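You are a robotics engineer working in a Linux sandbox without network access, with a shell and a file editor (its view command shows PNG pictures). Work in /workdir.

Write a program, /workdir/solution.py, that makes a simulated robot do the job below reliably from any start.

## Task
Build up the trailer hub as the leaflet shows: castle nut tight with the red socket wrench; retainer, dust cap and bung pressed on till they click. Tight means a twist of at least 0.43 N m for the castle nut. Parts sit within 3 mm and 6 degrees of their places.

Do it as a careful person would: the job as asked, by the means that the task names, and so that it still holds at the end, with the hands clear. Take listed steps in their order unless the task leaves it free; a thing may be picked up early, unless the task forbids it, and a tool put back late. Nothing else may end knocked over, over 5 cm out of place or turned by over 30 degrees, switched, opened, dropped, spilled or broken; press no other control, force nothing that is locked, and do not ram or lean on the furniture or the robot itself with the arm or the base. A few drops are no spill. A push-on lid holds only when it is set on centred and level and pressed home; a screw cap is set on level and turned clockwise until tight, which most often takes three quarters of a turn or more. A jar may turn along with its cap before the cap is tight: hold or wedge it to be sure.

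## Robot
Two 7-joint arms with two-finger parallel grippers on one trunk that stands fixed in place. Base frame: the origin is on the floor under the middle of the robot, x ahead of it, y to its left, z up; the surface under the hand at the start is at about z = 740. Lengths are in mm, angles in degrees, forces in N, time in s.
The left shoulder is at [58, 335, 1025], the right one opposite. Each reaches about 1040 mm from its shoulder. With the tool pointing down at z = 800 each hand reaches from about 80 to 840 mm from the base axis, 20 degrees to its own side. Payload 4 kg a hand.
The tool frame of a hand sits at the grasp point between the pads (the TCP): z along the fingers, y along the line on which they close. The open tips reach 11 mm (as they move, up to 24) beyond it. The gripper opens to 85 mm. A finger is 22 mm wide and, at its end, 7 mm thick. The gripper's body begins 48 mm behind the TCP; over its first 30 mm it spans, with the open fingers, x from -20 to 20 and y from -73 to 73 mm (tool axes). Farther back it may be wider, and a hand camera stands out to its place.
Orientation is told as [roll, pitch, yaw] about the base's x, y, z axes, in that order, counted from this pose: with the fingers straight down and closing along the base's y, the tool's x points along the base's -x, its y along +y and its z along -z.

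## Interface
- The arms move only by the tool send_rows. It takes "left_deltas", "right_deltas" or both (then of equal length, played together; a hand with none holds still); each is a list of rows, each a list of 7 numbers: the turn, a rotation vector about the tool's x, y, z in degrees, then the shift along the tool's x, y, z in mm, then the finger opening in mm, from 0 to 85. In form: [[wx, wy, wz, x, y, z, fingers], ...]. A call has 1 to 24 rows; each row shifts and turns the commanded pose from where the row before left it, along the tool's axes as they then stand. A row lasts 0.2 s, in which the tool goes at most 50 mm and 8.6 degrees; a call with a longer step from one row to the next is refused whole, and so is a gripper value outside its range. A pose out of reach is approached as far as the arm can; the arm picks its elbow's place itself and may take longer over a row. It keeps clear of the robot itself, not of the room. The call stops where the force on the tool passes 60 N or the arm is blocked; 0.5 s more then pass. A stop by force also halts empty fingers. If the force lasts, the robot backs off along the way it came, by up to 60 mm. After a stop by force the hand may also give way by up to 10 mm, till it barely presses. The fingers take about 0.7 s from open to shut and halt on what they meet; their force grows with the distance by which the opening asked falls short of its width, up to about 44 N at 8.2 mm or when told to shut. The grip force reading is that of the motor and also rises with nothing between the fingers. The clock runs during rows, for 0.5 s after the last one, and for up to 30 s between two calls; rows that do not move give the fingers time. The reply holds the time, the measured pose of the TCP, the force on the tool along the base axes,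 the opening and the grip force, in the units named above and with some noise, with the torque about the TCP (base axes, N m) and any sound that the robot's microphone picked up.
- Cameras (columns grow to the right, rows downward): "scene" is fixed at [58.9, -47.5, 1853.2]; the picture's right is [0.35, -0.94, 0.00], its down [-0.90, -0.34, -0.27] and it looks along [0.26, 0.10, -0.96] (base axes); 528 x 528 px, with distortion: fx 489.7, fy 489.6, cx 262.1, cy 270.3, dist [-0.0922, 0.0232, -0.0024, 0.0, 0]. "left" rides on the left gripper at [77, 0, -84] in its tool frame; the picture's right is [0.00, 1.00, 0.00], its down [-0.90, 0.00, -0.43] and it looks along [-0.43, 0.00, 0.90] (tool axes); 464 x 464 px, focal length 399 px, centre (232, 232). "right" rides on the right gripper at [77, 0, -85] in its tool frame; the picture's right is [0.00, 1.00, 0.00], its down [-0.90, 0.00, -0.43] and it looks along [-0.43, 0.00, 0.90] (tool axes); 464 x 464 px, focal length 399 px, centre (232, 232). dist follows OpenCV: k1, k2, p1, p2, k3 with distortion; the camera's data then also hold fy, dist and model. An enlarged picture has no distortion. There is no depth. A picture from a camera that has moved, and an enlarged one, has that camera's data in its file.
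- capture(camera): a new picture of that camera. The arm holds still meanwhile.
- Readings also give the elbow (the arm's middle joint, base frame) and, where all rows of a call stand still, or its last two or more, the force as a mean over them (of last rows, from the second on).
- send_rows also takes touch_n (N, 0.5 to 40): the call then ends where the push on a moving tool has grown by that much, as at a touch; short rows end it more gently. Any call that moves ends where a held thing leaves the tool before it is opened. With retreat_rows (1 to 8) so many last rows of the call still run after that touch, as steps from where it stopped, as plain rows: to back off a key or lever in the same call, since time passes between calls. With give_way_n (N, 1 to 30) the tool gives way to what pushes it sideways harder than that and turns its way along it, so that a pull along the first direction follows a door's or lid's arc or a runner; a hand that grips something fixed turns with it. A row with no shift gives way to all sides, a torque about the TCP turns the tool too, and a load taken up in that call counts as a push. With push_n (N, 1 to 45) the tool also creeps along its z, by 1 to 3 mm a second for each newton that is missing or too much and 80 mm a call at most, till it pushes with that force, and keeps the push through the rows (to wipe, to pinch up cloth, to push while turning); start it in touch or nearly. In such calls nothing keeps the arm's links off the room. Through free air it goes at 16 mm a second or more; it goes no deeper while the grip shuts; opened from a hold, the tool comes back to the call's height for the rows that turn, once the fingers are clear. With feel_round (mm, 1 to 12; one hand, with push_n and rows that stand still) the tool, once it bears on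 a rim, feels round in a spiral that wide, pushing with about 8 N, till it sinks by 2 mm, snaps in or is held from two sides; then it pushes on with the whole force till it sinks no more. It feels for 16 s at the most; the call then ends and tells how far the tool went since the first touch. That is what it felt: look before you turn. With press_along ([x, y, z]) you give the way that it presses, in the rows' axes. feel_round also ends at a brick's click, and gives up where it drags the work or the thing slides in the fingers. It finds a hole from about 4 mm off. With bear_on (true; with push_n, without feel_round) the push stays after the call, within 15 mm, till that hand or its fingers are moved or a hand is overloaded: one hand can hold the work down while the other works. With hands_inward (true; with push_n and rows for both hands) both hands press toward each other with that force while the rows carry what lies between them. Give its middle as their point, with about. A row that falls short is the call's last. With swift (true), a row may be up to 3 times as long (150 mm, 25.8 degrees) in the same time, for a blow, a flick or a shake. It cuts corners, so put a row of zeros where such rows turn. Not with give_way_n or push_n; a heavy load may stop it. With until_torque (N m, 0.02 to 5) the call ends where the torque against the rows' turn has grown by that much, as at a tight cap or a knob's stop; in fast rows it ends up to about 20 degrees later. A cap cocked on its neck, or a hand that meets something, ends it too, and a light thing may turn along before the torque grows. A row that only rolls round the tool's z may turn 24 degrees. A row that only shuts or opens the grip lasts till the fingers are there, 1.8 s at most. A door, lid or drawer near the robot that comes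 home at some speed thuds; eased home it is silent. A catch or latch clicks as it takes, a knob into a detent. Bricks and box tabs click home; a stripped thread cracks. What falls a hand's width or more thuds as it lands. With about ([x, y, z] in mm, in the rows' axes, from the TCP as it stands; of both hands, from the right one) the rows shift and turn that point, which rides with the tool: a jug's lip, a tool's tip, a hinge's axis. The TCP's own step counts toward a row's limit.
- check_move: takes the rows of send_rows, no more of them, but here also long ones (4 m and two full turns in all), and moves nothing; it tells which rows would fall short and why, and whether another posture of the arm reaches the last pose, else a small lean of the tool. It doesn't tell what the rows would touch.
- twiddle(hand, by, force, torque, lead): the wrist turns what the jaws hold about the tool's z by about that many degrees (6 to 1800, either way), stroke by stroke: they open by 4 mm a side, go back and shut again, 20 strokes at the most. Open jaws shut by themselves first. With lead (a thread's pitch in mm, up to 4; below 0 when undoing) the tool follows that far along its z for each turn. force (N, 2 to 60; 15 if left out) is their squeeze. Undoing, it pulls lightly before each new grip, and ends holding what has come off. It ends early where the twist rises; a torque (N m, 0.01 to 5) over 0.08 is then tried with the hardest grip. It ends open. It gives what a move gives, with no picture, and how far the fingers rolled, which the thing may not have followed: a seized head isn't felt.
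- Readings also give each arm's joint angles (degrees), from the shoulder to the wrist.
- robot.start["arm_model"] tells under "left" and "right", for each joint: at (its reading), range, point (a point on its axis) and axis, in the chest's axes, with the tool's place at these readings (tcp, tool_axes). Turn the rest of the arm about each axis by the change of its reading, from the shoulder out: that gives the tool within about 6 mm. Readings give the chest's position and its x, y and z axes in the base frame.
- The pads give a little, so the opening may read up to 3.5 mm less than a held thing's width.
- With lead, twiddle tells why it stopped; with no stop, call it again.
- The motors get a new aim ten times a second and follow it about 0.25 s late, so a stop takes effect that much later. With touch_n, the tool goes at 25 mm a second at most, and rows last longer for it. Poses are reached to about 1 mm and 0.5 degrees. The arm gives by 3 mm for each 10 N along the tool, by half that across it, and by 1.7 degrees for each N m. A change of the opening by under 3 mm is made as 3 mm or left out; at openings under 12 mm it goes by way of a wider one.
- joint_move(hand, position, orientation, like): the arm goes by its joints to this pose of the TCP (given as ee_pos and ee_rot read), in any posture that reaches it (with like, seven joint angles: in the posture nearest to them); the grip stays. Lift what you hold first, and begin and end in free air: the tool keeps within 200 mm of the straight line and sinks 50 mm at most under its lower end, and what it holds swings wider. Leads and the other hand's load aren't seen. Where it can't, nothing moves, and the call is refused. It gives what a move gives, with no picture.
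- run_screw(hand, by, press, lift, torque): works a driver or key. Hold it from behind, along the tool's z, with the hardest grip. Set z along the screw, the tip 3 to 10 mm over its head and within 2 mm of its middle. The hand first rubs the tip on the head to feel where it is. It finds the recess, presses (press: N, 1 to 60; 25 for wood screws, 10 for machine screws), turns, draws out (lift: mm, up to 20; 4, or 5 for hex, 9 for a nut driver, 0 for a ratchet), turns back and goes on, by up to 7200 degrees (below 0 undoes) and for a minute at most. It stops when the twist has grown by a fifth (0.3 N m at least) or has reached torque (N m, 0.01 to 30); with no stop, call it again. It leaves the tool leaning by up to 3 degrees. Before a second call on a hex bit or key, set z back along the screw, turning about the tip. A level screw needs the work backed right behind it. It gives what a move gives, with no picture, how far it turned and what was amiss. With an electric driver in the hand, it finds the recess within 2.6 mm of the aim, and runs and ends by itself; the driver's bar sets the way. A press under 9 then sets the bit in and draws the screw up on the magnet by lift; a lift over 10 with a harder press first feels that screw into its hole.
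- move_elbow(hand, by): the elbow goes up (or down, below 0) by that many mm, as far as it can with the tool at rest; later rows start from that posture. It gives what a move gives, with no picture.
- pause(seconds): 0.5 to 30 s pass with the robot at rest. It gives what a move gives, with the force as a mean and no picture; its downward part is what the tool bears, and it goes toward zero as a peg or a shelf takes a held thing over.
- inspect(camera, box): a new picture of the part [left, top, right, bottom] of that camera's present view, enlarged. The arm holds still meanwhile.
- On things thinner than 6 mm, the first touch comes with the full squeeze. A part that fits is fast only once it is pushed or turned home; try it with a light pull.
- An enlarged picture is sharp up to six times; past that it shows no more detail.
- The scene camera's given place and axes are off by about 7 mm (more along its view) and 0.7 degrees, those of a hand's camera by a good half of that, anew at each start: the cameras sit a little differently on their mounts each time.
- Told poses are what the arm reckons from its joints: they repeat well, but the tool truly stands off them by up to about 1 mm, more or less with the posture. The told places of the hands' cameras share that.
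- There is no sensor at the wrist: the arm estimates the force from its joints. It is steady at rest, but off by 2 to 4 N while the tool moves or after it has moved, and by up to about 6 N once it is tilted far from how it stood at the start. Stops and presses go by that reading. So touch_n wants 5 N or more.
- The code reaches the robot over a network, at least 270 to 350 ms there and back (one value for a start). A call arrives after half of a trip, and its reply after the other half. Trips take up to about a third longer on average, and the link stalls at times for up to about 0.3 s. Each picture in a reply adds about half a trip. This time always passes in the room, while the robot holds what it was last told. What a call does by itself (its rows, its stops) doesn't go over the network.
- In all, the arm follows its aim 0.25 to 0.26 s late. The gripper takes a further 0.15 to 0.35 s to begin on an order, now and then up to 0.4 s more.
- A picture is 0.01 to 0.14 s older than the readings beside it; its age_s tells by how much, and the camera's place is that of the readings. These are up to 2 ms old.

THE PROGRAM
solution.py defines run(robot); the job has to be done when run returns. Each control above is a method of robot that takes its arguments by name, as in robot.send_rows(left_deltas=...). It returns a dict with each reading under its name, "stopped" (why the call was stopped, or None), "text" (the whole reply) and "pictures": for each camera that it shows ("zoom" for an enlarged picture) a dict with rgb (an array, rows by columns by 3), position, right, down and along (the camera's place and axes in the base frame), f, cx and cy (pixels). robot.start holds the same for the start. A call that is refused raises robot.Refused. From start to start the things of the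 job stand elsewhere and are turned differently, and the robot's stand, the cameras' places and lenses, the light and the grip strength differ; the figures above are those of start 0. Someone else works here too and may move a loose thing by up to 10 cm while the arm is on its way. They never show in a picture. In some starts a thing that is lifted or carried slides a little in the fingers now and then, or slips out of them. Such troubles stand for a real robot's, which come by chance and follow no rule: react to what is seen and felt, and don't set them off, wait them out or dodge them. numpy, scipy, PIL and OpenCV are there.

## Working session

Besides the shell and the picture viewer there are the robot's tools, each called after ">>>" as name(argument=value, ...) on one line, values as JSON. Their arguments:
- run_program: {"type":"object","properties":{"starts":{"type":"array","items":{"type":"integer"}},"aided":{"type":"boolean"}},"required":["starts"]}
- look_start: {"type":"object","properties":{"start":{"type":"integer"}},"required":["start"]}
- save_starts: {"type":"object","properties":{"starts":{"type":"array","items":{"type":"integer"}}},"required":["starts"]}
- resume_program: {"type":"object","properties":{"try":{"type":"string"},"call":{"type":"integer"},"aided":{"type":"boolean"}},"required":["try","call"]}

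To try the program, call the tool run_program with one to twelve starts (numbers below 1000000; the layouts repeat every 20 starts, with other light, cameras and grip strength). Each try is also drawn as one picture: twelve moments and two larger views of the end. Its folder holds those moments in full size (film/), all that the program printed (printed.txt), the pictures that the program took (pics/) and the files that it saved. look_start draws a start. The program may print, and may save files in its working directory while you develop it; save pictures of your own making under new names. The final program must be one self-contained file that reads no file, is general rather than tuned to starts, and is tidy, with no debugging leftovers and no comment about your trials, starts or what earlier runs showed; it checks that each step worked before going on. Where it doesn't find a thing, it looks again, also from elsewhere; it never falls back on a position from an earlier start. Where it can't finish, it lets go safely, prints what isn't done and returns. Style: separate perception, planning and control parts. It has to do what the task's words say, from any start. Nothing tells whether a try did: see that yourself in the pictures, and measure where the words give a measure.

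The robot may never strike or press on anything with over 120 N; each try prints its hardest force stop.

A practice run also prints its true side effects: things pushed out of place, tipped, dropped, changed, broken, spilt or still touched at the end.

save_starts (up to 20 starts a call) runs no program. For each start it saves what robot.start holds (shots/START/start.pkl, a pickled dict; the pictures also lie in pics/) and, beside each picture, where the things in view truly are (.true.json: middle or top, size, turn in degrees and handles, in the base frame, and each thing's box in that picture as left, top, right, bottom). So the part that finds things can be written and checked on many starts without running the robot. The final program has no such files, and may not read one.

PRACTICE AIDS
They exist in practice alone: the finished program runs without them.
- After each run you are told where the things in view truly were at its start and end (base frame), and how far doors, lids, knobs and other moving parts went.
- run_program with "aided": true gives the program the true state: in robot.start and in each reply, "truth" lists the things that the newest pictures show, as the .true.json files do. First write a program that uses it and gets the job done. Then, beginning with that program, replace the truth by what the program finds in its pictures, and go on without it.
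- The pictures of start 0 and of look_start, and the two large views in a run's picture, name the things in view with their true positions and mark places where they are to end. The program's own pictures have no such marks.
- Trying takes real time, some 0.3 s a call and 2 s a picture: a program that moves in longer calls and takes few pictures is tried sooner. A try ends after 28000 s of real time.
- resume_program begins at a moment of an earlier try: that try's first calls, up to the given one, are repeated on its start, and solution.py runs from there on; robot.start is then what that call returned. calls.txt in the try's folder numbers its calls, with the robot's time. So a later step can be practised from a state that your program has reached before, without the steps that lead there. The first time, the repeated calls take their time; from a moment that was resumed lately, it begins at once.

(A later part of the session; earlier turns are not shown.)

```bash
cd /workdir; ls; wc -l src/*; cat dev/final.sh; cat dev/ed.py
```

```text
__pycache__
dev
pics
runs
shots
solution.py
src
start0
    72 src/a_head.py
   284 src/b_things.py
   499 src/c_see.py
   428 src/d_plan.py
   207 src/e_control.py
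   709 src/f_job.py
  2199 total
#!/bin/bash
# clean build
cd /workdir; cat src/[a-z]_*.py | grep -v '^\s*dbg(' > solution.py
python3 -m py_compile solution.py && python3 dev/lint.py solution.py
def sub(path, old, new, count=1):
    path='/workdir/src/'+path
    s=open(path).read(); assert s.count(old)>=1, (path, old[:70]); open(path,'w').write(s.replace(old,new,count))
def between(path, a, b, new):
    path='/workdir/src/'+path
    s=open(path).read(); i=s.index(a); j=s.index(b,i); open(path,'w').write(s[:i]+new+s[j:])
```

```bash
cd /workdir; cat src/a_head* src/b_things*
```

```text
"""Build up a trailer hub on its spindle with a two-armed robot.

The file has five parts: the things of the job, perception, planning, control, and the job itself.
Lengths are in mm, angles in degrees, forces in N and twists in N m. Places are in the base frame.
"""
from contextlib import suppress
from copy import copy
from dataclasses import dataclass, field, replace
from functools import cached_property, partial

import cv2
import numpy as np
from scipy import ndimage
from scipy.optimize import least_squares
from scipy.spatial.transform import Rotation

TABLE_Z = 740.0
UP = np.array([0.0, 0.0, 1.0])


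def vec(*values):
    return np.array(values, float)


def turn(rotation_vector):
    return Rotation.from_rotvec(rotation_vector, degrees=True).as_matrix()


def turn_of(matrix):
    return Rotation.from_matrix(matrix).as_rotvec(degrees=True)


def heading(angle):
    """The level unit vector that points at this angle from the x axis."""
    return vec(np.cos(np.radians(angle)), np.sin(np.radians(angle)), 0)


def bearing_of(vector):
    return float(np.degrees(np.arctan2(vector[1], vector[0])))


def wrap(angle, period=360.0):
    return (angle + period / 2) % period - period / 2


def apart(a, b):
    """The distance of two places, seen from above."""
    return float(np.hypot(a[0] - b[0], a[1] - b[1]))


def at_height(place, z):
    return vec(place[0], place[1], z)


def unit(vectors):
    return vectors / (np.linalg.norm(vectors, axis=-1, keepdims=True) + 1e-12)


def angle_between(a, b):
    return float(np.degrees(np.arccos(np.clip(a @ b, -1, 1))))


def grid(*axes):
    """Every combination of the values along the given axes, one to a row."""
    return np.stack(np.meshgrid(*axes, indexing="ij"), -1).reshape(-1, len(axes)).astype(float)


def span(half, step):
    count = int(round(half / step))
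    return np.arange(-count, count + 1) * step


# ======================================================================================
# The things of the job
# ======================================================================================
# An outline lists points on a thing's edges, from the middle of its foot. A row holds the point,
# the edge's direction there and, where the edge is the side of a round rod, the rod's signed radius.

def ring(radius, z, centre=(0, 0), count=48, start=0.0, end=360.0):
    angles = np.radians(start + (end - start) * (np.arange(count) + 0.5) / count)
    cos, sin, zero = np.cos(angles), np.sin(angles), np.zeros(count)
    return np.stack([centre[0] + radius * cos, centre[1] + radius * sin, zero + z,
                     -sin, cos, zero, zero], 1)


def line(start, end, count, radius=0.0):
    points = np.linspace(start, end, count)
    along = np.tile(unit(points[-1] - points[0]), (count, 1))
    return np.column_stack([points, along, np.full(count, radius)])


def rod(start, end, count, radius):
    return np.vstack([line(start, end, count, radius), line(start, end, count, -radius)])


def around(outline, times):
    """The outline, repeated evenly about the upright axis."""
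    turns = [turn(UP * 360 * i / times) for i in range(times)]
    return np.vstack([np.column_stack([outline[:, :3] @ t.T, outline[:, 3:6] @ t.T, outline[:, 6]])
                      for t in turns])


def annulus(inner, outer, z):
    return np.vstack([ring(outer, z), ring(inner, z)])


@dataclass(frozen=True, eq=False)
class Kind:
    """What one thing looks like, and how it is held and fitted. Heights count from its foot."""
    name: str
    profile: tuple                # (radius, height) of the corners of its body, from the foot up
    outline: np.ndarray           # the edges that show from above when it stands upright
    zones: tuple                  # (inner radius, outer radius, materials, share) as seen from above
    bulk: tuple = ()              # (x, y, radius, height) of upright cylinders round what stands out
    period: float = 0.0           # the turn after which it looks the same; 0 for a round thing
    stand: float = 0.0            # how far over the table it is laid out

    width: float = 0.0            # between the pads
    squeeze: float = 0.0          # the opening to ask for, to hold it
    gives: float = 2.0            # how much narrower the grip may read
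    tips: float = 0.0             # how low the finger tips are sent; for a low rim, they brush the table
    skew: float = 0.0             # its yaw less the hand's, when held
    foot: np.ndarray = None       # its lower edge
    held_outline: np.ndarray = None

    seat: float = 0.0             # the height of its place on the spindle, over the table
    entry: float = 0.0            # it is well onto the spindle once it is this low
    press_opening: float = 19.0   # the opening at which the finger tips bear on its top
    press_lean: float = 0.0       # the lean at which the palm passes the spindle's tip meanwhile
    press_force: float = 46.0
    clicks: bool = False

    materials: str = "steel"      # the colours by which it is spotted after a fall
    colour_share: float = 0.5     # how far up its height the middle of these colours lies
    details: np.ndarray = None    # its edges besides those of the profile
    lying: tuple = ((90, 0),)     # the ways it rests on its side, as its tilt and its turn about its own axis
    waist: float = 0.0            # where the pads take it when it isn't upright
    upset: float = 90.0           # how far it is tipped at one go when it is upside down
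    faceted: bool = False
    reversible: bool = False

    @property
    def height(self):
        return self.profile[-1][1]

    @property
    def radius(self):
        return max(radius for radius, _ in self.profile)

    @property
    def extent(self):
        """How far it reaches from its axis."""
        return float(max(np.hypot(*self.outline[:, :2].T).max(), self.radius))

    @property
    def rests(self):
        """All the ways it rests on a level surface."""
        return ((0, 0), *(() if self.reversible else ((180, 0),)), *self.lying)

    @cached_property
    def cylinders(self):
        """Upright cylinders that enclose it, as rows of x, y, radius and height."""
        steps = [(0, 0, radius, z) for i, (radius, z) in enumerate(self.profile)
                 if all(radius > higher for higher, _ in self.profile[i + 1:])]
        return np.array([*steps, *self.bulk], float)

    @cached_property
    def edges(self):
        """Its edges on all sides, hidden or not."""
        if self.faceted:
            return self.details
        rings = [ring(radius, z, count=int(2 * radius)) for radius, z in self.profile]
        sides = []
        for (lower, low), (upper, high) in zip(self.profile, self.profile[1:]):
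            count = max(2, int((high - low) / 2))
            if high - low > 3.5:
                sides.append(rod((0, 0, low), (0, 0, high), count, np.linspace(lower, upper, count)))
        return np.vstack(rings + sides + [self.details])


def bores(*openings):
    return np.vstack([ring(radius, z, count=int(2 * radius) + 6) for radius, z in openings])


STUD_TOPS = around(ring(4.9, 60.3, (50.85, 0), 16), 4)

SEAL = Kind(
    "grease seal", ((24.7, 0), (24.7, 8)), annulus(17.06, 24.54, 8),
    ((0, 14, "table", 0.7), (18, 23.5, "brown", 0.8), (28, 33, "table", 0.6)),
    width=49, squeeze=38, gives=14, tips=1.5, foot=ring(24.5, 0),
    seat=50.5, entry=85, press_opening=36, press_lean=35,
    materials="brown", details=bores((17, 0), (17, 8)), waist=4, reversible=True)
LARGE_BEARING = Kind(
    "large bearing", ((20.8, 0), (21.3, 3.9), (18.1, 14.2), (17.1, 15)), annulus(13.32, 17.1, 15),
    ((0, 11.5, "table dark", 0.8), (14, 16.5, "steel wood", 0.8), (18, 21.5, "wood gold", 0.35),
     (27, 32, "table", 0.6)),
    width=42.8, tips=-1.3, foot=ring(22, 2),
    seat=58.5, entry=85, press_opening=28,
    materials="steel wood gold", details=bores((13.7, 0), (13.3, 15)), lying=((107.5, 0),), waist=3, upset=72.5)
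HUB = Kind(
    "hub casting", ((29.8, 0), (29.8, 24), (64.1, 24.1), (64.1, 34), (29.5, 34.1), (27.9, 70)),
    np.vstack([annulus(23.44, 27.9, 70), STUD_TOPS]),
    ((22, 42, "blue", 0.7), (90, 100, "table", 0.4)),
    bulk=tuple((*(51 * heading(angle))[:2], 6, 61) for angle in range(0, 360, 90)), period=90,
    width=56.4, tips=45, skew=45, foot=np.zeros((0, 7)),
    seat=50, entry=60, press_opening=44, press_force=15,
    materials="blue", details=np.vstack([bores((25.5, 0), (23.4, 70)), STUD_TOPS]), lying=((143, 45), (90, 0)),
    waist=11, upset=104)
SMALL_BEARING = Kind(
    "small bearing", ((15.2, 0), (19.6, 11.2), (18.8, 15)), annulus(11.24, 18.63, 15),
    ((0, 9, "table", 0.8), (12, 14, "steel", 0.8), (14, 17.5, "steel", 0.9), (22, 26, "table", 0.75)),
    width=38.8, tips=8, foot=ring(20, 11),
    seat=101, entry=120,
    materials="steel wood gold", details=bores((10.8, 0), (11.4, 15)), lying=((72, 0),), waist=12)
WASHER = Kind(
    "spindle washer", ((16.4, 0), (16.4, 4)), annulus(9.16, 16.27, 4),
    ((10, 15.5, "steel", 0.8), (19, 26, "wood", 0.8)), stand=18,
    width=31.9, tips=-1.5, foot=ring(17, 0.7),
    seat=116, entry=128, press_force=15,
    details=bores((9.2, 0), (9.2, 4)), waist=2, reversible=True)
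NUT = Kind(
    "castle nut", ((12, 0), (12, 14)),
    around(np.vstack([line((12.0, -4.5, 14), (12.0, 4.5, 14), 9), ring(8.15, 14, (0, 0), 5, -12, 12)]), 6),
    ((8.5, 12, "gold", 0.7), (17, 22, "table", 0.75)), period=60,
    width=24, tips=6, skew=30, foot=around(line((12, -6, 0), (12, 6, 0), 12), 6),
    seat=119.5, entry=132.5,
    materials="gold", faceted=True, waist=6.5,
    details=around(np.vstack([
        line((12, -6, 0), (12, 6, 0), 8), line((12, 6.9, 1), (12, 6.9, 10), 6),
        line((12, -3.8, 14), (12, 3.8, 14), 6), line((12, -4.5, 11.5), (12, -4.5, 13.3), 2),
        line((12, 4.5, 11.5), (12, 4.5, 13.3), 2), ring(8.15, 0, (0, 0), 6, -30, 30),
        ring(8.15, 14, (0, 0), 3, -12, 12)]), 6))
WRENCH = Kind(
    "red socket wrench", ((17.5, 0), (17.5, 33.8), (11, 40.5), (11, 78)),
    np.vstack([ring(11.12, 78), around(rod((16, 0, 68), (56, 0, 68), 14, 6.92), 2)]),
    ((0, 9, "steel wood dark table", 0.8), (14, 28, "red", 0.16), (40, 56, "red", 0.07)),
    bulk=tuple((x, 0, 9, 76) for x in (-52, -38, -24, 24, 38, 52)), period=180,
    width=35.5, tips=18, skew=206,
    held_outline=np.vstack([rod((18, 0, 68.7), (52, 0, 68.7), 20, 6.95), line((0, 0, 42), (0, 0, 60), 8, 11),
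                            ring(17.7, 35.4, (0, 0), 20, -80, 10), ring(17.7, 2.8, (0, 0), 20, -80, 20)]),
    seat=120, entry=126,
    materials="red", colour_share=0.88, lying=((54.7, 0), (98.4, 85), (98.4, 95)), waist=20, upset=82,
    details=around(np.vstack([rod((13, 0, 68.1), (57, 0, 68.1), 20, 6.9),
                              ring(5, 60, (68.1, 0), 16)[:, [2, 1, 0, 5, 4, 3, 6]]]), 2))
RETAINER = Kind(
    "nut retainer", ((16.7, 0), (16.9, 12)), annulus(5.32, 16.88, 12),
    ((6.5, 16, "dark", 0.85), (20, 25, "table", 0.75)),
    width=33.3, tips=2, foot=ring(16.9, 0),
    seat=125, entry=134, press_opening=14, clicks=True,
    materials="dark black", details=bores((15.2, 0), (5.3, 12)), waist=6)
CAP = Kind(
    "dust cap", ((22.1, 0), (22.1, 4.4), (24.3, 4.5), (24.3, 6.1), (22, 6.2), (22, 34.9), (19.4, 38)),
    np.vstack([ring(19.63, 38), ring(8.89, 37)]),
    ((0, 6.5, "table dark black blue", 0.8), (9.5, 12, "steel", 0.85), (12, 18.5, "steel", 0.9),
     (21, 25, "steel dark", 0.2), (32, 38, "table", 0.5)),
    width=43.7, tips=14, foot=ring(24.5, 4),
    seat=116, entry=122, clicks=True,
    details=bores((20, 0), (8.9, 38)), lying=((95, 0),), waist=21, upset=85)
BUNG = Kind(
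    "rubber bung", ((7.5, 0), (8.7, 5), (13, 5.1), (13, 12.8), (11.8, 14)), ring(12.97, 13.5, count=72),
    ((0, 11.5, "red", 0.95), (17, 22, "table", 0.85)),
    width=25.5, squeeze=21.5, tips=7.5,
    held_outline=np.vstack([around(ring(11.92, 14, (0, 0), 24, -65, 65), 2), ring(13, 4.9, (0, 0), 24, 130, 230)]),
    seat=149, entry=157, press_opening=0, clicks=True,
    materials="red", details=np.zeros((0, 7)), lying=((44, 0), (90, 0)), waist=9)
SPINDLE = Kind(
    "spindle", ((23, 0), (23, 58), (13, 58.1), (13, 116), (8, 133), (5, 143)),
    around(np.vstack([ring(9.4, 11.2, (54, 54), 24), line((70, -62, 10), (70, 62, 10), 12)]), 4),
    ((28, 62, "dark black", 0.8), (102, 112, "table", 0.75)),
    bulk=((0, 0, 70, 10), *((x, y, 10, 18) for x, y in grid((-54, 54), (-54, 54))),
          *((x, y, 16, 10) for x, y in grid(span(55, 55 / 3), span(55, 55 / 3)) if max(abs(x), abs(y)) > 50)),
    period=90, materials="dark black")
SPINDLE_TIP = ring(3.5, SPINDLE.height, count=24)
FLANGE_UNDERSIDE = TABLE_Z + HUB.seat + 24
# The hub as level discs (x, y, height, radius), which leave the room under its flange free.
HUB_DISCS = np.array([*((0, 0, z, 30) for z in range(0, 71, 14)),
                      *((*(58 * heading(angle))[:2], z, 6) for angle, z in grid(range(0, 360, 8), (24, 34))),
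                      *((*(51 * heading(angle))[:2], z, 6) for angle, z in grid(range(0, 360, 90), (43, 52, 61)))])
WASHER_STAND = ((43, 8), (12, 18), (7, 21))
THREAD_PITCH = 2.0

PARTS = (SEAL, LARGE_BEARING, HUB, SMALL_BEARING, WASHER, NUT, RETAINER, CAP, BUNG)
LOOSE = PARTS + (WRENCH,)


@dataclass(frozen=True)
class Thing:
    """A thing as it was seen: the middle of its foot, its axes, and how well it matched the picture."""
    kind: Kind
    pos: np.ndarray
    rot: np.ndarray = field(default_factory=lambda: np.eye(3))
    match: float = 0.0

    @property
    def yaw(self):
        return bearing_of(self.rot[:, 0])

    @property
    def axis(self):
        return self.rot[:, 2]

    @property
    def tilt(self):
        return angle_between(self.axis, UP)

    @property
    def upright(self):
        """Whether it stands well enough to be taken as it was laid out."""
        return self.tilt < (25 if self.kind.height > 50 else 15)

    @property
    def on_its_side(self):
        return not self.upright and self.tilt <= 165

    @property
    def top(self):
        return self.pos + self.axis * self.kind.height

    @property
    def middle(self):
        return (self.pos + self.top) / 2

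    @property
    def waist(self):
        return self.pos + self.axis * self.kind.waist

    @property
    def lowest(self):
        """The height of its lowest point."""
        sine = np.hypot(*self.axis[:2])
        body = [z * self.axis[2] - radius * sine for radius, z in self.kind.profile]
        prongs = [self.rot[2] @ (x, y, z - radius) - 0.8 * radius for x, y, radius, z in self.kind.bulk]
        return self.pos[2] + min(body + prongs if self.on_its_side else body)

    def breadth(self, direction):
        """How wide its body is along a direction."""
        cosine = self.axis @ direction
        radii, heights = np.array(self.kind.profile).T
        return float(np.ptp(heights * cosine + np.outer((-1, 1), radii) * np.sqrt(max(1 - cosine ** 2, 0))))

    def moved(self, shift=(0, 0, 0), rotation=(0, 0, 0), about=None):
        """Turned about a point (its top, if none is given) and shifted, along the frame's axes."""
        about, rot = self.top if about is None else about, turn(rotation)
        return replace(self, pos=about + rot @ (self.pos - about) + shift, rot=rot @ self.rot)

    def laid_on(self, place):
        """Shifted to rest on a level surface, with its middle over the given point of it."""
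        return self.moved(place - at_height(self.middle, self.lowest))

    def seen_from(self, pose):
        return replace(self, pos=(self.pos - pose.pos) @ pose.rot, rot=pose.rot.T @ self.rot)

    def carried_by(self, pose):
        return replace(self, pos=pose.pos + pose.rot @ self.pos, rot=pose.rot @ self.rot)
```

```bash
cd /workdir; cat src/c_see.py
```

```text
# ======================================================================================
# Perception
# ======================================================================================

# Colours as (log red/green, log blue/green, log green), counted from the table's colour.
SWATCHES = {
    "table": ((0, 0, 0.15), (0, 0, -0.25), (-0.02, 0, -0.65), (0, 0.06, -1.0)),
    "steel": ((0.14, 0.22, 0.65), (0.14, 0.22, 0.3), (0.15, 0.2, 0), (0.24, 0.14, 0), (0.24, 0.14, 0.4)),
    "dark": ((0.13, 0.24, -0.3), (0.13, 0.24, -0.85), (0.18, 0.16, -0.7)),
    "black": ((0.1, 0.2, -1.6), (0.2, 0.05, -1.4), (0.15, 0.2, -2.3)),
    "brown": ((0.45, 0.05, -0.4), (0.5, 0.05, -0.8), (0.65, 0.05, -0.7)),
    "red": ((1.17, 0.1, -0.5), (1.17, 0.1, -1.2)),
    "blue": ((-0.05, 0.43, -0.1), (-0.08, 0.45, -0.6), (-0.08, 0.45, -1.2)),
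    "wood": ((0.28, -0.06, 0.35), (0.3, -0.08, 0)),
    "gold": ((0.2, -0.3, 0.55), (0.35, -0.6, 0.3), (0.45, -0.7, -0.3), (0.25, -0.5, -0.9)),
}
COLOUR_WEIGHTS = vec(1, 1, 0.25)
TABLE_HUE = vec(-0.16, -0.21)
WORK_AREA = (vec(150, -660), vec(950, 660))
MAP_STEP = 2.0
FAIR_MATCH = 0.5
GOOD_MATCH = 0.6
SURE_MATCH = 0.8


class View:
    """One picture with its camera; `correction` shifts and turns the camera along its own axes."""

    def __init__(self, picture, correction=np.zeros(6)):
        self.rgb = np.asarray(picture["rgb"])
        self.focal = picture["f"]
        self.centre = vec(picture["cx"], picture["cy"]) - 0.5
        self.told_pos = np.asarray(picture["position"], float)
        self.told_rot = np.stack([picture["right"], picture["down"], picture["along"]], 1)
        self.correct(correction)

    def correct(self, correction):
        self.pos = self.told_pos + self.told_rot @ correction[:3]
        self.rot = self.told_rot @ turn(correction[3:])

    def seen_from(self, pose):
        """This view, with its camera given in the frame of a hand."""
        view = copy(self)
        view.pos, view.rot = (self.pos - pose.pos) @ pose.rot, pose.rot.T @ self.rot
        return view

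    def project(self, points):
        local = (points - self.pos) @ self.rot
        return self.centre + self.focal * local[..., :2] / np.maximum(local[..., 2:], 1.0)

    def pixels_per_mm(self, point):
        return self.focal / max((point - self.pos) @ self.rot[:, 2], 1.0)

    def level_with(self, point, z):
        """Where the line of sight through a point meets the level z."""
        return self.pos + (point - self.pos) * (z - self.pos[2]) / (point[2] - self.pos[2])

    def shows(self, pixels, margin=3):
        size = vec(*self.rgb.shape[1::-1])
        return np.all((pixels >= margin) & (pixels <= size - 1 - margin), axis=-1)

    def from_above(self, image, z, step):
        """`image` laid onto the level z over the work area: rows along x, columns along y."""
        low, high = WORK_AREA
        camera = np.array([[self.focal, 0, self.centre[0]], [0, self.focal, self.centre[1]], [0, 0, 1]])
        plane = np.stack([vec(0, step, 0), vec(step, 0, 0), vec(*low, z) - self.pos], 1)
        size = tuple(int(n) for n in (high - low)[::-1] / step)
        return cv2.warpPerspective(image, camera @ self.rot.T @ plane, size,
                                   flags=cv2.INTER_LINEAR | cv2.WARP_INVERSE_MAP)

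    @cached_property
    def logs(self):
        return cv2.GaussianBlur(np.log(self.rgb.astype(np.float32) + 8), (0, 0), 0.7)

    @cached_property
    def materials(self):
        """For each material a mask of the pixels whose colour is nearest to it."""
        red, green, blue = cv2.split(self.logs)
        colours = np.dstack([red - green, blue - green, green])
        sample, hue = colours[::4, ::4].reshape(-1, 3), TABLE_HUE
        brightness = np.median(sample[:, 2])
        for width in (0.18, 0.12, 0.08, 0.06):
            near = sample[np.linalg.norm(sample[:, :2] - hue, axis=1) < width]
            if len(near) > 100:
                hue, brightness = np.median(near[:, :2], axis=0), np.median(near[:, 2])
        colours = ((colours - vec(*hue, brightness)) * COLOUR_WEIGHTS).astype(np.float32)
        misfits = [np.min([np.square(colours - np.float32(COLOUR_WEIGHTS * swatch)) @ np.ones(3, np.float32)
                           for swatch in swatches], axis=0) for swatches in SWATCHES.values()]
        nearest = np.argmin(misfits, axis=0)
        return {name: (nearest == i).astype(np.float32) for i, name in enumerate(SWATCHES)}

    @cached_property
    def shades(self):
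        """The picture on a scale on which grain is about as strong in the dark as in the light."""
        return cv2.GaussianBlur(np.sqrt(self.rgb.astype(np.float32) + 4), (0, 0), 0.8)

    def gradients(self, blur):
        image = cv2.GaussianBlur(self.shades, (0, 0), blur) if blur else self.shades
        return [cv2.Sobel(image, cv2.CV_32F, dx, 1 - dx, scale=1 / 8) for dx in (1, 0)]

    @cached_property
    def grain(self):
        """The slope that noise alone gives."""
        across, down = self.gradients(0)
        return max(float(np.percentile(np.sqrt((across ** 2 + down ** 2).sum(2)), 35)), 0.01)

    @cached_property
    def edge_fields(self):
        return {}

    def edge_field(self, blur):
        """Edge directions as doubled angles, near unit length at a clear edge."""
        blur = round(4 * blur) / 4
        if blur not in self.edge_fields:
            across, down = self.gradients(blur)
            xx, yy, xy = (across * across).sum(2), (down * down).sum(2), (across * down).sum(2)
            self.edge_fields[blur] = np.dstack([xx - yy, 2 * xy]) / (xx + yy + (4 * self.grain) ** 2)[..., None]
        return self.edge_fields[blur]

    def coarse_edges(self, cell):
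        """The edge field, with one value for each square of so many pixels."""
        if ("coarse", cell) not in self.edge_fields:
            self.edge_fields["coarse", cell] = cv2.resize(self.edge_field(0.5 * cell), None, fx=1 / cell, fy=1 / cell,
                                                          interpolation=cv2.INTER_AREA)
        return self.edge_fields["coarse", cell]

    def agreement(self, edges, pixels, normals):
        """How well the edges at these pixels lie across the normals, from -1 to 1."""
        last = np.array(edges.shape[1::-1]) - 1
        column, row = np.moveaxis(np.clip(np.rint(pixels).astype(int), 0, last), -1, 0)
        x, y = normals.T
        return (edges[row, column] * np.stack([x * x - y * y, 2 * x * y], 1)).sum(-1) * self.shows(pixels)


def trace(view, outline, thing):
    """An outline's points and directions in the base frame, for a thing as `view` sees it."""
    points = thing.pos + outline[:, :3] @ thing.rot.T
    along = outline[:, 3:6] @ thing.rot.T
    return points + outline[:, 6:] * unit(np.cross(along, points - view.pos)), along


def normals_in(view, points, along):
    return unit(view.project(points + 0.1 * along) - view.project(points))[:, ::-1] * (1, -1)


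def search(view, outline, guess, step, shifts, rotations=((0, 0, 0),), about=None):
    """The best of the given shifts and turns of `guess`, judged by the edges under its outline."""
    edges = view.edge_field(max(0.0, 0.5 * step * view.pixels_per_mm(guess.top) - 0.5))
    best = replace(guess, match=-1.0)
    for rotation in rotations:
        turned = guess.moved(rotation=rotation, about=about)
        points, along = trace(view, outline, turned)
        pixels = view.project(points + shifts[:, None])
        scores = view.agreement(edges, pixels, normals_in(view, points, along)).mean(1)
        if scores.max() > best.match:
            best = replace(turned.moved(shifts[scores.argmax()]), match=float(scores.max()))
    return best


def nearest_edges(view, outline, thing, reach):
    """For each point of the outline: the nearest clear edge across it, its normal, and whether one is there."""
    points, along = trace(view, outline, thing)
    pixels, normals = view.project(points), normals_in(view, points, along)
    offsets = span(reach + 1, 0.25)
    probes = (pixels[:, None] + normals[:, None] * offsets[:, None]).astype(np.float32)
    profiles = cv2.remap(view.shades, probes[..., 0], probes[..., 1], cv2.INTER_CUBIC)
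    slopes = np.linalg.norm(profiles[:, 4:] - profiles[:, :-4], axis=2)
    peaks = slopes * (slopes >= ndimage.maximum_filter1d(slopes, 5, axis=1))
    peaks[:, [0, -1]] = 0
    offsets = offsets[2:-2]
    choice = (np.sqrt(peaks) * np.exp(-(offsets / reach) ** 2)).argmax(1)
    targets = pixels + normals * offsets[choice, None]
    return targets, normals, (peaks.max(1) > 0) & (view.agreement(view.edge_field(0), targets, normals) > 0.4)


def misfit(view, outline, thing, edges):
    targets, normals, found = edges
    return ((view.project(trace(view, outline, thing)[0]) - targets) * normals).sum(1)[found]


def match_of(view, outline, thing):
    """The share of the outline that lies on edges of the picture."""
    slack = max(0.8, 0.3 * view.pixels_per_mm(thing.top))
    errors = misfit(view, outline, thing, nearest_edges(view, outline, thing, 2 * slack))
    return float((np.abs(errors) < slack).sum() / len(outline))


def refine(view, outline, guess, free):
    """Fit an outline to the picture. `free` names what may change: shifts xyz, turns XYZ."""
    chosen = ["xyzXYZ".index(letter) for letter in free]

    def changed(thing, values):
        change = np.zeros(6)
        change[chosen] = values
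        return thing.moved(change[:3], change[3:])

    thing, scale = guess, view.pixels_per_mm(guess.top)
    for reach in (1.2, 0.8, 0.6, 0.5):
        edges = nearest_edges(view, outline, thing, max(1.5, reach * scale))
        if edges[2].sum() < 0.2 * len(outline):
            return replace(thing, match=0.0)
        solved = least_squares(lambda v: np.r_[misfit(view, outline, changed(thing, v), edges), 0.1 * v],
                               np.zeros(len(chosen)), loss="cauchy", f_scale=max(0.5, 0.12 * scale))
        thing = changed(thing, solved.x)
    return replace(thing, match=match_of(view, outline, thing))


def level_shifts(half, step):
    return grid(span(half, step), span(half, step), [0])


def visible_edges(view, thing):
    """The edges of a thing that its own body doesn't hide from the camera."""
    kind = thing.kind
    points = (trace(view, kind.edges, thing)[0] - thing.pos) @ thing.rot
    sight = unit((view.pos - thing.pos) @ thing.rot - points)
    x, y, z = (points[:, None] + sight[:, None] * np.geomspace(1, 60, 14)[:, None]).T
    radii, heights = np.array(kind.profile).T
    return kind.edges[np.all(np.hypot(x, y) > np.interp(z, heights, radii, 0, 0) - 0.15, axis=0)]


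def telling_edges(view, thing):
    """A pick of a thing's visible edges, in which those that coincide count once and no direction prevails.

    It has more points the longer the edges are in the picture.
    """
    edges = visible_edges(view, thing)
    points, along = trace(view, edges, thing)
    places, normals = view.project(points) / view.pixels_per_mm(thing.middle), normals_in(view, points, along)
    offsets, alike = places - places[:, None], (normals @ normals.T) ** 8
    across = (offsets * normals).sum(2)
    np.fill_diagonal(alike, 1.0)
    lengths = 5.3 / (alike * np.exp(-(offsets ** 2).sum(2) / 9 - (across / 0.8) ** 2)).sum(1)
    marks = np.cumsum(lengths / (alike @ lengths) ** 0.7)
    count = int(lengths.sum() / 2)
    return edges[np.searchsorted(marks, marks[-1] * (np.arange(count) + 0.5) / count)]


def locate(view, guess, half):
    """Fit a thing that rests within `half` of the guess, the same way up."""
    kind = guess.kind
    outline = kind.outline if guess.upright else telling_edges(view, guess)
    coarse = 2.5 if kind.extent > 30 else 1.0
    yaws = span(15 if guess.on_its_side else kind.period / 2, np.degrees(1.3 * coarse / kind.extent))
    thing = search(view, outline, guess, coarse, level_shifts(half, coarse), np.outer(yaws, UP))
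    if kind.extent > 30:
        thing = search(view, outline, thing, 0.75, level_shifts(3, 0.75), np.outer(span(3, 1), UP))
    return refine(view, outline, thing, "xyZ" if len(yaws) > 1 else "xy")


def colour_score(view, zones, z, step):
    """For each place on the level z, how well the colours round it suit the zones, from 0 to 1."""
    score = 1.0
    for inner, outer, materials, share in zones:
        mask = sum(view.materials[name] for name in materials.split())
        radii = np.hypot(*np.meshgrid(span(outer, step), span(outer, step)))
        kernel = ((radii >= inner) & (radii <= outer)).astype(np.float32)
        covered = cv2.filter2D(view.from_above(mask, z, step), -1, kernel / kernel.sum())
        score = score * np.clip(2 * covered / share - 1, 0, 1)
    return cv2.GaussianBlur(score, (0, 0), 1.0)


def peaks_of(score, step, spacing, least, count):
    """The places of the highest peaks of a score, with their values."""
    peaks = []
    for _ in range(count):
        _, value, _, (column, row) = cv2.minMaxLoc(score)
        if value < least:
            break
        plateau = ndimage.label(score > 0.9 * value)[0]
        middle = ndimage.center_of_mass(plateau == plateau[row, column])
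        peaks.append((WORK_AREA[0] + step * vec(*middle), value))
        cv2.circle(score, (column, row), int(spacing / step), 0, -1)
    return peaks


def spot(view, kinds):
    """Everything in a wide view that looks like one of the kinds as it is laid out, best first."""
    things = []
    for kind in kinds:
        foot_z, size = TABLE_Z + kind.stand, kind.zones[-1][1]
        step = 1.5 if size < 45 else 3.0
        score = colour_score(view, kind.zones, foot_z + kind.outline[0, 2], step)
        for place, colour in peaks_of(score, step, size, 0.2, 3):
            thing = locate(view, Thing(kind, at_height(place, foot_z)), 20 if kind.period >= 90 else 4)
            things.append(replace(thing, match=np.sqrt(thing.match) * colour))
    return sorted(things, key=lambda thing: -thing.match)


def table_top(views):
    """A map of the work area that tells where the table is."""
    return ndimage.binary_fill_holes(
        np.max([view.from_above(view.materials["table"], TABLE_Z, MAP_STEP) for view in views], axis=0) > 0.5)


def inner_places(top):
    """Places on the table that are well away from its edges."""
    stride = 18
    room = MAP_STEP * ndimage.distance_transform_edt(np.pad(top, 1))[1:-1:stride, 1:-1:stride]
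    return [at_height(WORK_AREA[0] + MAP_STEP * stride * cell, TABLE_Z) for cell in np.argwhere(room > 90)]


def spot_strays(view, kind, top, known):
    """The places over the table that have a kind's colours, other than those of known cylinders.

    Each of these has two more values: the height of its foot, and whether it has such colours.
    """
    z, size = TABLE_Z + 10, 0.8 * kind.extent / MAP_STEP
    coloured = sum(view.materials[name] for name in kind.materials.split())
    rows, columns = coloured.shape
    coloured[3 * rows // 5:, :2 * columns // 9] = coloured[3 * rows // 5:, -2 * columns // 9:] = 0    # the fingers
    free = ndimage.binary_erosion(top, None, 6).astype(np.float32)
    for *end, radius, foot, alike in sorted(known, key=lambda cylinder: cylinder[2]):
        for point in np.linspace(end, at_height(end, foot), 12 if alike else 1):
            row, column = (view.level_with(point, z)[:2] - WORK_AREA[0]) / MAP_STEP
            width = (radius + (3 if alike else -3)) * (view.pos[2] - z) / (view.pos[2] - point[2]) / MAP_STEP
            cv2.circle(free, (round(column), round(row)), round(width), 1 - alike, -1)
    mask = view.from_above(coloured, z, MAP_STEP) * free
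    near, wide = (cv2.GaussianBlur(mask, (0, 0), share * size) for share in (0.75, 1.5))
    peaks = peaks_of(near - 1.5 * wide, MAP_STEP, 2 * kind.extent, 0.02, 4)
    return [at_height(place, z) for place, value in peaks if value > 0.2 * peaks[0][1]]


def postures(kind, tilt, spin, step):
    """The axes that a thing of this tilt may have, so many degrees apart."""
    yaws = span(180, step / heading(tilt)[1]) if tilt % 180 else span(kind.period / 2, step)
    return Rotation.from_euler("zyz", grid([spin], [tilt], yaws), degrees=True).as_matrix()


def slide(view, thing, half):
    """The thing, slid across the line of sight by up to `half`, to where the edges suit it best."""
    scale = view.pixels_per_mm(thing.middle)
    cell = max(1, round(scale * (2 if thing.kind.extent > 30 else 1)))
    points, along = trace(view, telling_edges(view, thing), thing)
    cells = np.floor((view.project(points) + 0.5) / cell).astype(int)[:, ::-1]
    x, y = normals_in(view, points, along).T
    low, margin = cells.min(0), round(half * scale / cell)
    template = np.zeros((*(cells.max(0) - low + 1), 2), np.float32)
    np.add.at(template, tuple((cells - low).T), np.stack([x * x - y * y, 2 * x * y], 1) / len(points))
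    window = cv2.warpAffine(view.coarse_edges(cell), np.column_stack([np.eye(2), margin - low[::-1]]),
                            (template.shape[1] + 2 * margin, template.shape[0] + 2 * margin))
    _, score, _, best = cv2.minMaxLoc(cv2.matchTemplate(window, template, cv2.TM_CCORR))
    return replace(thing.moved(view.rot[:, :2] @ (vec(*best) - margin) * cell / scale), match=score)


def resting(view, thing, floor):
    """The thing, moved along the line of sight till it touches a floor."""
    return thing.moved(view.level_with(thing.middle, floor + thing.middle[2] - thing.lowest) - thing.middle)


def polish(view, thing, floor, leaning):
    """Fit a thing on a floor from a rough guess; only a leaning thing may change its tilt."""
    thing = resting(view, slide(view, resting(view, thing, floor), 5), floor)
    if thing.kind.period and leaning:
        thing = search(view, telling_edges(view, thing), thing, 1.0, level_shifts(1, 1),
                       np.outer(span(thing.kind.period / 2, 4), thing.axis), thing.middle)
    tilts, free = (span(4, 4), "xyXYZ") if leaning else ([0], "xyZ")
    edges = telling_edges(view, thing)
    thing = search(view, edges, thing, 0.7, level_shifts(2.1, 0.7), grid(tilts, tilts, span(3, 3)), thing.middle)
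    thing = resting(view, refine(view, edges, thing, free), floor)
    return refine(view, telling_edges(view, thing), thing, free)


def weighed(view, thing):
    """The thing, with its match made to count for more the longer the edges are that it rests on."""
    return replace(thing, match=0.3 + (thing.match - 0.3) * np.sqrt(len(telling_edges(view, thing)) / 100))


def locate_fallen(view, kind, place, floors):
    """Fit a thing that the camera sees near a place. It may rest or lean any way up, on any of the floors."""
    def best_of(rots, floor):
        things = (Thing(kind, place - kind.colour_share * kind.height * rot[:, 2], rot) for rot in rots)
        things = (slide(view, resting(view, thing, floor), 12 + 0.4 * kind.extent) for thing in things)
        return sorted(things, key=lambda thing: -thing.match)[:2]

    fits = []
    for floor in floors:
        rests = [thing for tilt, spin in kind.rests for thing in best_of(postures(kind, tilt, spin, 5), floor)]
        leans = [thing for tilt in range(15, 105 if kind.reversible else 180, 15)
                 for thing in best_of(postures(kind, tilt, kind.rests[-1][1], 12), floor)]
        leans = sorted(leans, key=lambda thing: -thing.match)[:4]
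        fits += [(weighed(view, polish(view, thing, floor, False)), 1.0) for thing in rests]
        fits += [(weighed(view, polish(view, thing, floor, True)), 0.8) for thing in leans]
    dbg('    fits', sorted([(round((t.match - 0.3) * w, 2), round(t.match, 2), round(t.tilt), round(t.lowest)) for t, w in fits])[::-1][:5])
    return max(fits, key=lambda fit: (fit[0].match - 0.3) * fit[1])[0]


def outline_in_hand(hold, opening):
    """The edges of a held thing that the hand's camera sees clear of the pads."""
    kind = hold.kind
    if kind.held_outline is not None:
        return kind.held_outline
    ahead = (kind.foot[:, :2] @ hold.rot[0, :2]) > 0.6 * np.hypot(*kind.foot[:, :2].T)
    outline = np.vstack([kind.outline, kind.foot[ahead]])
    if kind.squeeze:
        squash = min(1.0, opening / kind.width)
        outline = outline * (1, squash, 1, 1, squash, 1, 1)
    along, across = (outline[:, :2] @ hold.rot[:2, :2].T).T
    return outline[(np.abs(across) < opening / 2 - 1.2) | (along > 20)]


def locate_held(view, guess, opening):
    """Fit a held thing in the hand's frame. It may have slid along the pads or swung between them."""
    kind, outline = guess.kind, outline_in_hand(guess, opening)
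    pads = guess.pos + guess.axis * min(kind.tips + 8, kind.height)
    spins = span(15, 3) if kind.period else [0]
    free = "xyzZ" if kind.period else "xyz"
    steady = search(view, outline, guess, 0.75, grid(span(3, 0.75), span(1.5, 0.75), span(3, 0.75)),
                    grid([0], [0], spins))
    steady = refine(view, outline, steady, free)
    swung = search(view, outline, guess, 1.0, grid(span(8, 1), [0], span(12, 1.5) + 3),
                   grid([0], span(24, 3), spins[::2]), pads)
    swung = max((refine(view, outline, start, free + "Y") for start in (steady, swung)),
                key=lambda thing: thing.match)
    dbg('   held', steady.pos - guess.pos, round(steady.match, 2), 'swung', swung.pos - guess.pos, round(swung.match, 2), 'ang', round(angle_between(swung.axis, guess.axis), 1))
    if swung.match > steady.match + 0.1 or (swung.match >= steady.match - 0.02
                                            and angle_between(swung.axis, steady.axis) > 4):
        return swung
    return steady


def locate_on_spindle(view, kind, axis):
    """Fit a part that is on the spindle, at its place or anywhere above it, level or cocked."""
    guess = Thing(kind, at_height(axis, TABLE_Z + kind.seat))
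    highest = SPINDLE.height + 14 - kind.seat
    yaws = span(kind.period / 2, 1.5 if kind.extent > 30 else 4)
    level = search(view, kind.outline, guess, 0.5, grid(*[span(0.5, 0.5)] * 2, np.arange(-3, highest, 0.6)),
                   np.outer(yaws, UP))
    free = "xyzZ" if kind.period else "xyz"
    thing = refine(view, kind.outline, level, free)
    if thing.match < 0.7:
        cocked = search(view, kind.outline, replace(guess, rot=level.rot), 0.8,
                        grid(*[span(3.2, 0.8)] * 2, np.arange(0, highest, 1.5)), grid(*[span(21, 7)] * 2, [0]))
        cocked = refine(view, kind.outline, cocked, free + "XY")
        if cocked.match > thing.match + 0.1:
            return cocked
    sight = unit(thing.top - view.pos)
    along = (axis[:2] - thing.pos[:2]) @ sight[:2] / (sight[:2] @ sight[:2])
    return thing.moved(sight * np.clip(along, -3, 3))


def locate_tip(view, spindle, half):
    tip = search(view, SPINDLE_TIP, spindle, 0.3, level_shifts(half, 0.3))
    return refine(view, SPINDLE_TIP, tip, "xy")


def calibrate(plates, tips, spindle):
    """A hand camera's correction and the spindle's place, from its plate and tip seen from all sides."""
    def placed(values):
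        for view in plates + tips:
            view.correct(values[:6])
        return spindle.moved((*values[6:8], 0), UP * values[8])

    def solve(values, fits):
        edges = [(view, outline, nearest_edges(view, outline, fit, 1.5)) for view, outline, fit in fits]

        def errors(trial):
            thing = placed(trial)
            return np.concatenate([misfit(view, outline, thing, found) / view.pixels_per_mm(thing.pos)
                                   for view, outline, found in edges]
                                  + [trial[:6] * (0.03, 0.03, 0.03, 1, 1, 1)])

        return least_squares(errors, values, loss="soft_l1", f_scale=0.4).x

    fits = []
    for view in plates:
        fit = search(view, SPINDLE.outline, spindle, 2.0, grid(span(20, 2), span(20, 2), span(12, 4)),
                     np.outer(span(3, 1.5), UP))
        fit = search(view, SPINDLE.outline, fit, 0.7, grid(span(3, 0.7), span(3, 0.7), span(4, 1)))
        fits.append((view, SPINDLE.outline, refine(view, SPINDLE.outline, fit, "xyzXYZ")))
    values = solve(np.zeros(9), fits)
    for _ in range(2):
        thing = placed(values)
        fits = ([(view, SPINDLE.outline, refine(view, SPINDLE.outline, thing, "xyz")) for view in plates]
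                + [(view, SPINDLE_TIP, locate_tip(view, thing, 2.4)) for view in tips])
        values = solve(values, [entry for entry in fits if entry[2].match > 0.5])
    thing = placed(values)
    dbg('   calib', values, [round(f.match, 2) for _, _, f in fits], [locate_tip(v, thing, 2.4).pos[:2] - thing.pos[:2] for v in tips])
    return values[:6], replace(thing, match=float(np.mean([fit.match for _, _, fit in fits])))


def leaflet_foot(views, behind_x):
    """The two ends of the line on which the leaflet stands, or None."""
    step = 4.0
    table, light = (np.max([view.from_above(view.materials[name], TABLE_Z, step) for view in views], axis=0)
                    > 0.5 for name in ("table", "steel"))
    sheet = (light & ~table).astype(np.uint8)
    sheet[:max(0, int((behind_x - WORK_AREA[0][0]) / step))] = 0
    sheet = cv2.morphologyEx(sheet, cv2.MORPH_CLOSE, np.ones((3, 3), np.uint8))
    contours = cv2.findContours(sheet, cv2.RETR_EXTERNAL, cv2.CHAIN_APPROX_SIMPLE)[0]
    largest = max(contours, key=cv2.contourArea, default=None)
    if largest is None or cv2.contourArea(largest) * step ** 2 < 15000:
        return None
    corners = WORK_AREA[0] + step * cv2.approxPolyDP(cv2.convexHull(largest), 3, True)[:, 0, ::-1]
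    edges = [(a, b) for a, b in zip(corners, np.roll(corners, 1, axis=0))
             if a[0] + b[0] < 2 * corners[:, 0].mean()]
    return max(edges, key=lambda edge: abs(edge[0][1] - edge[1][1]), default=None)
```

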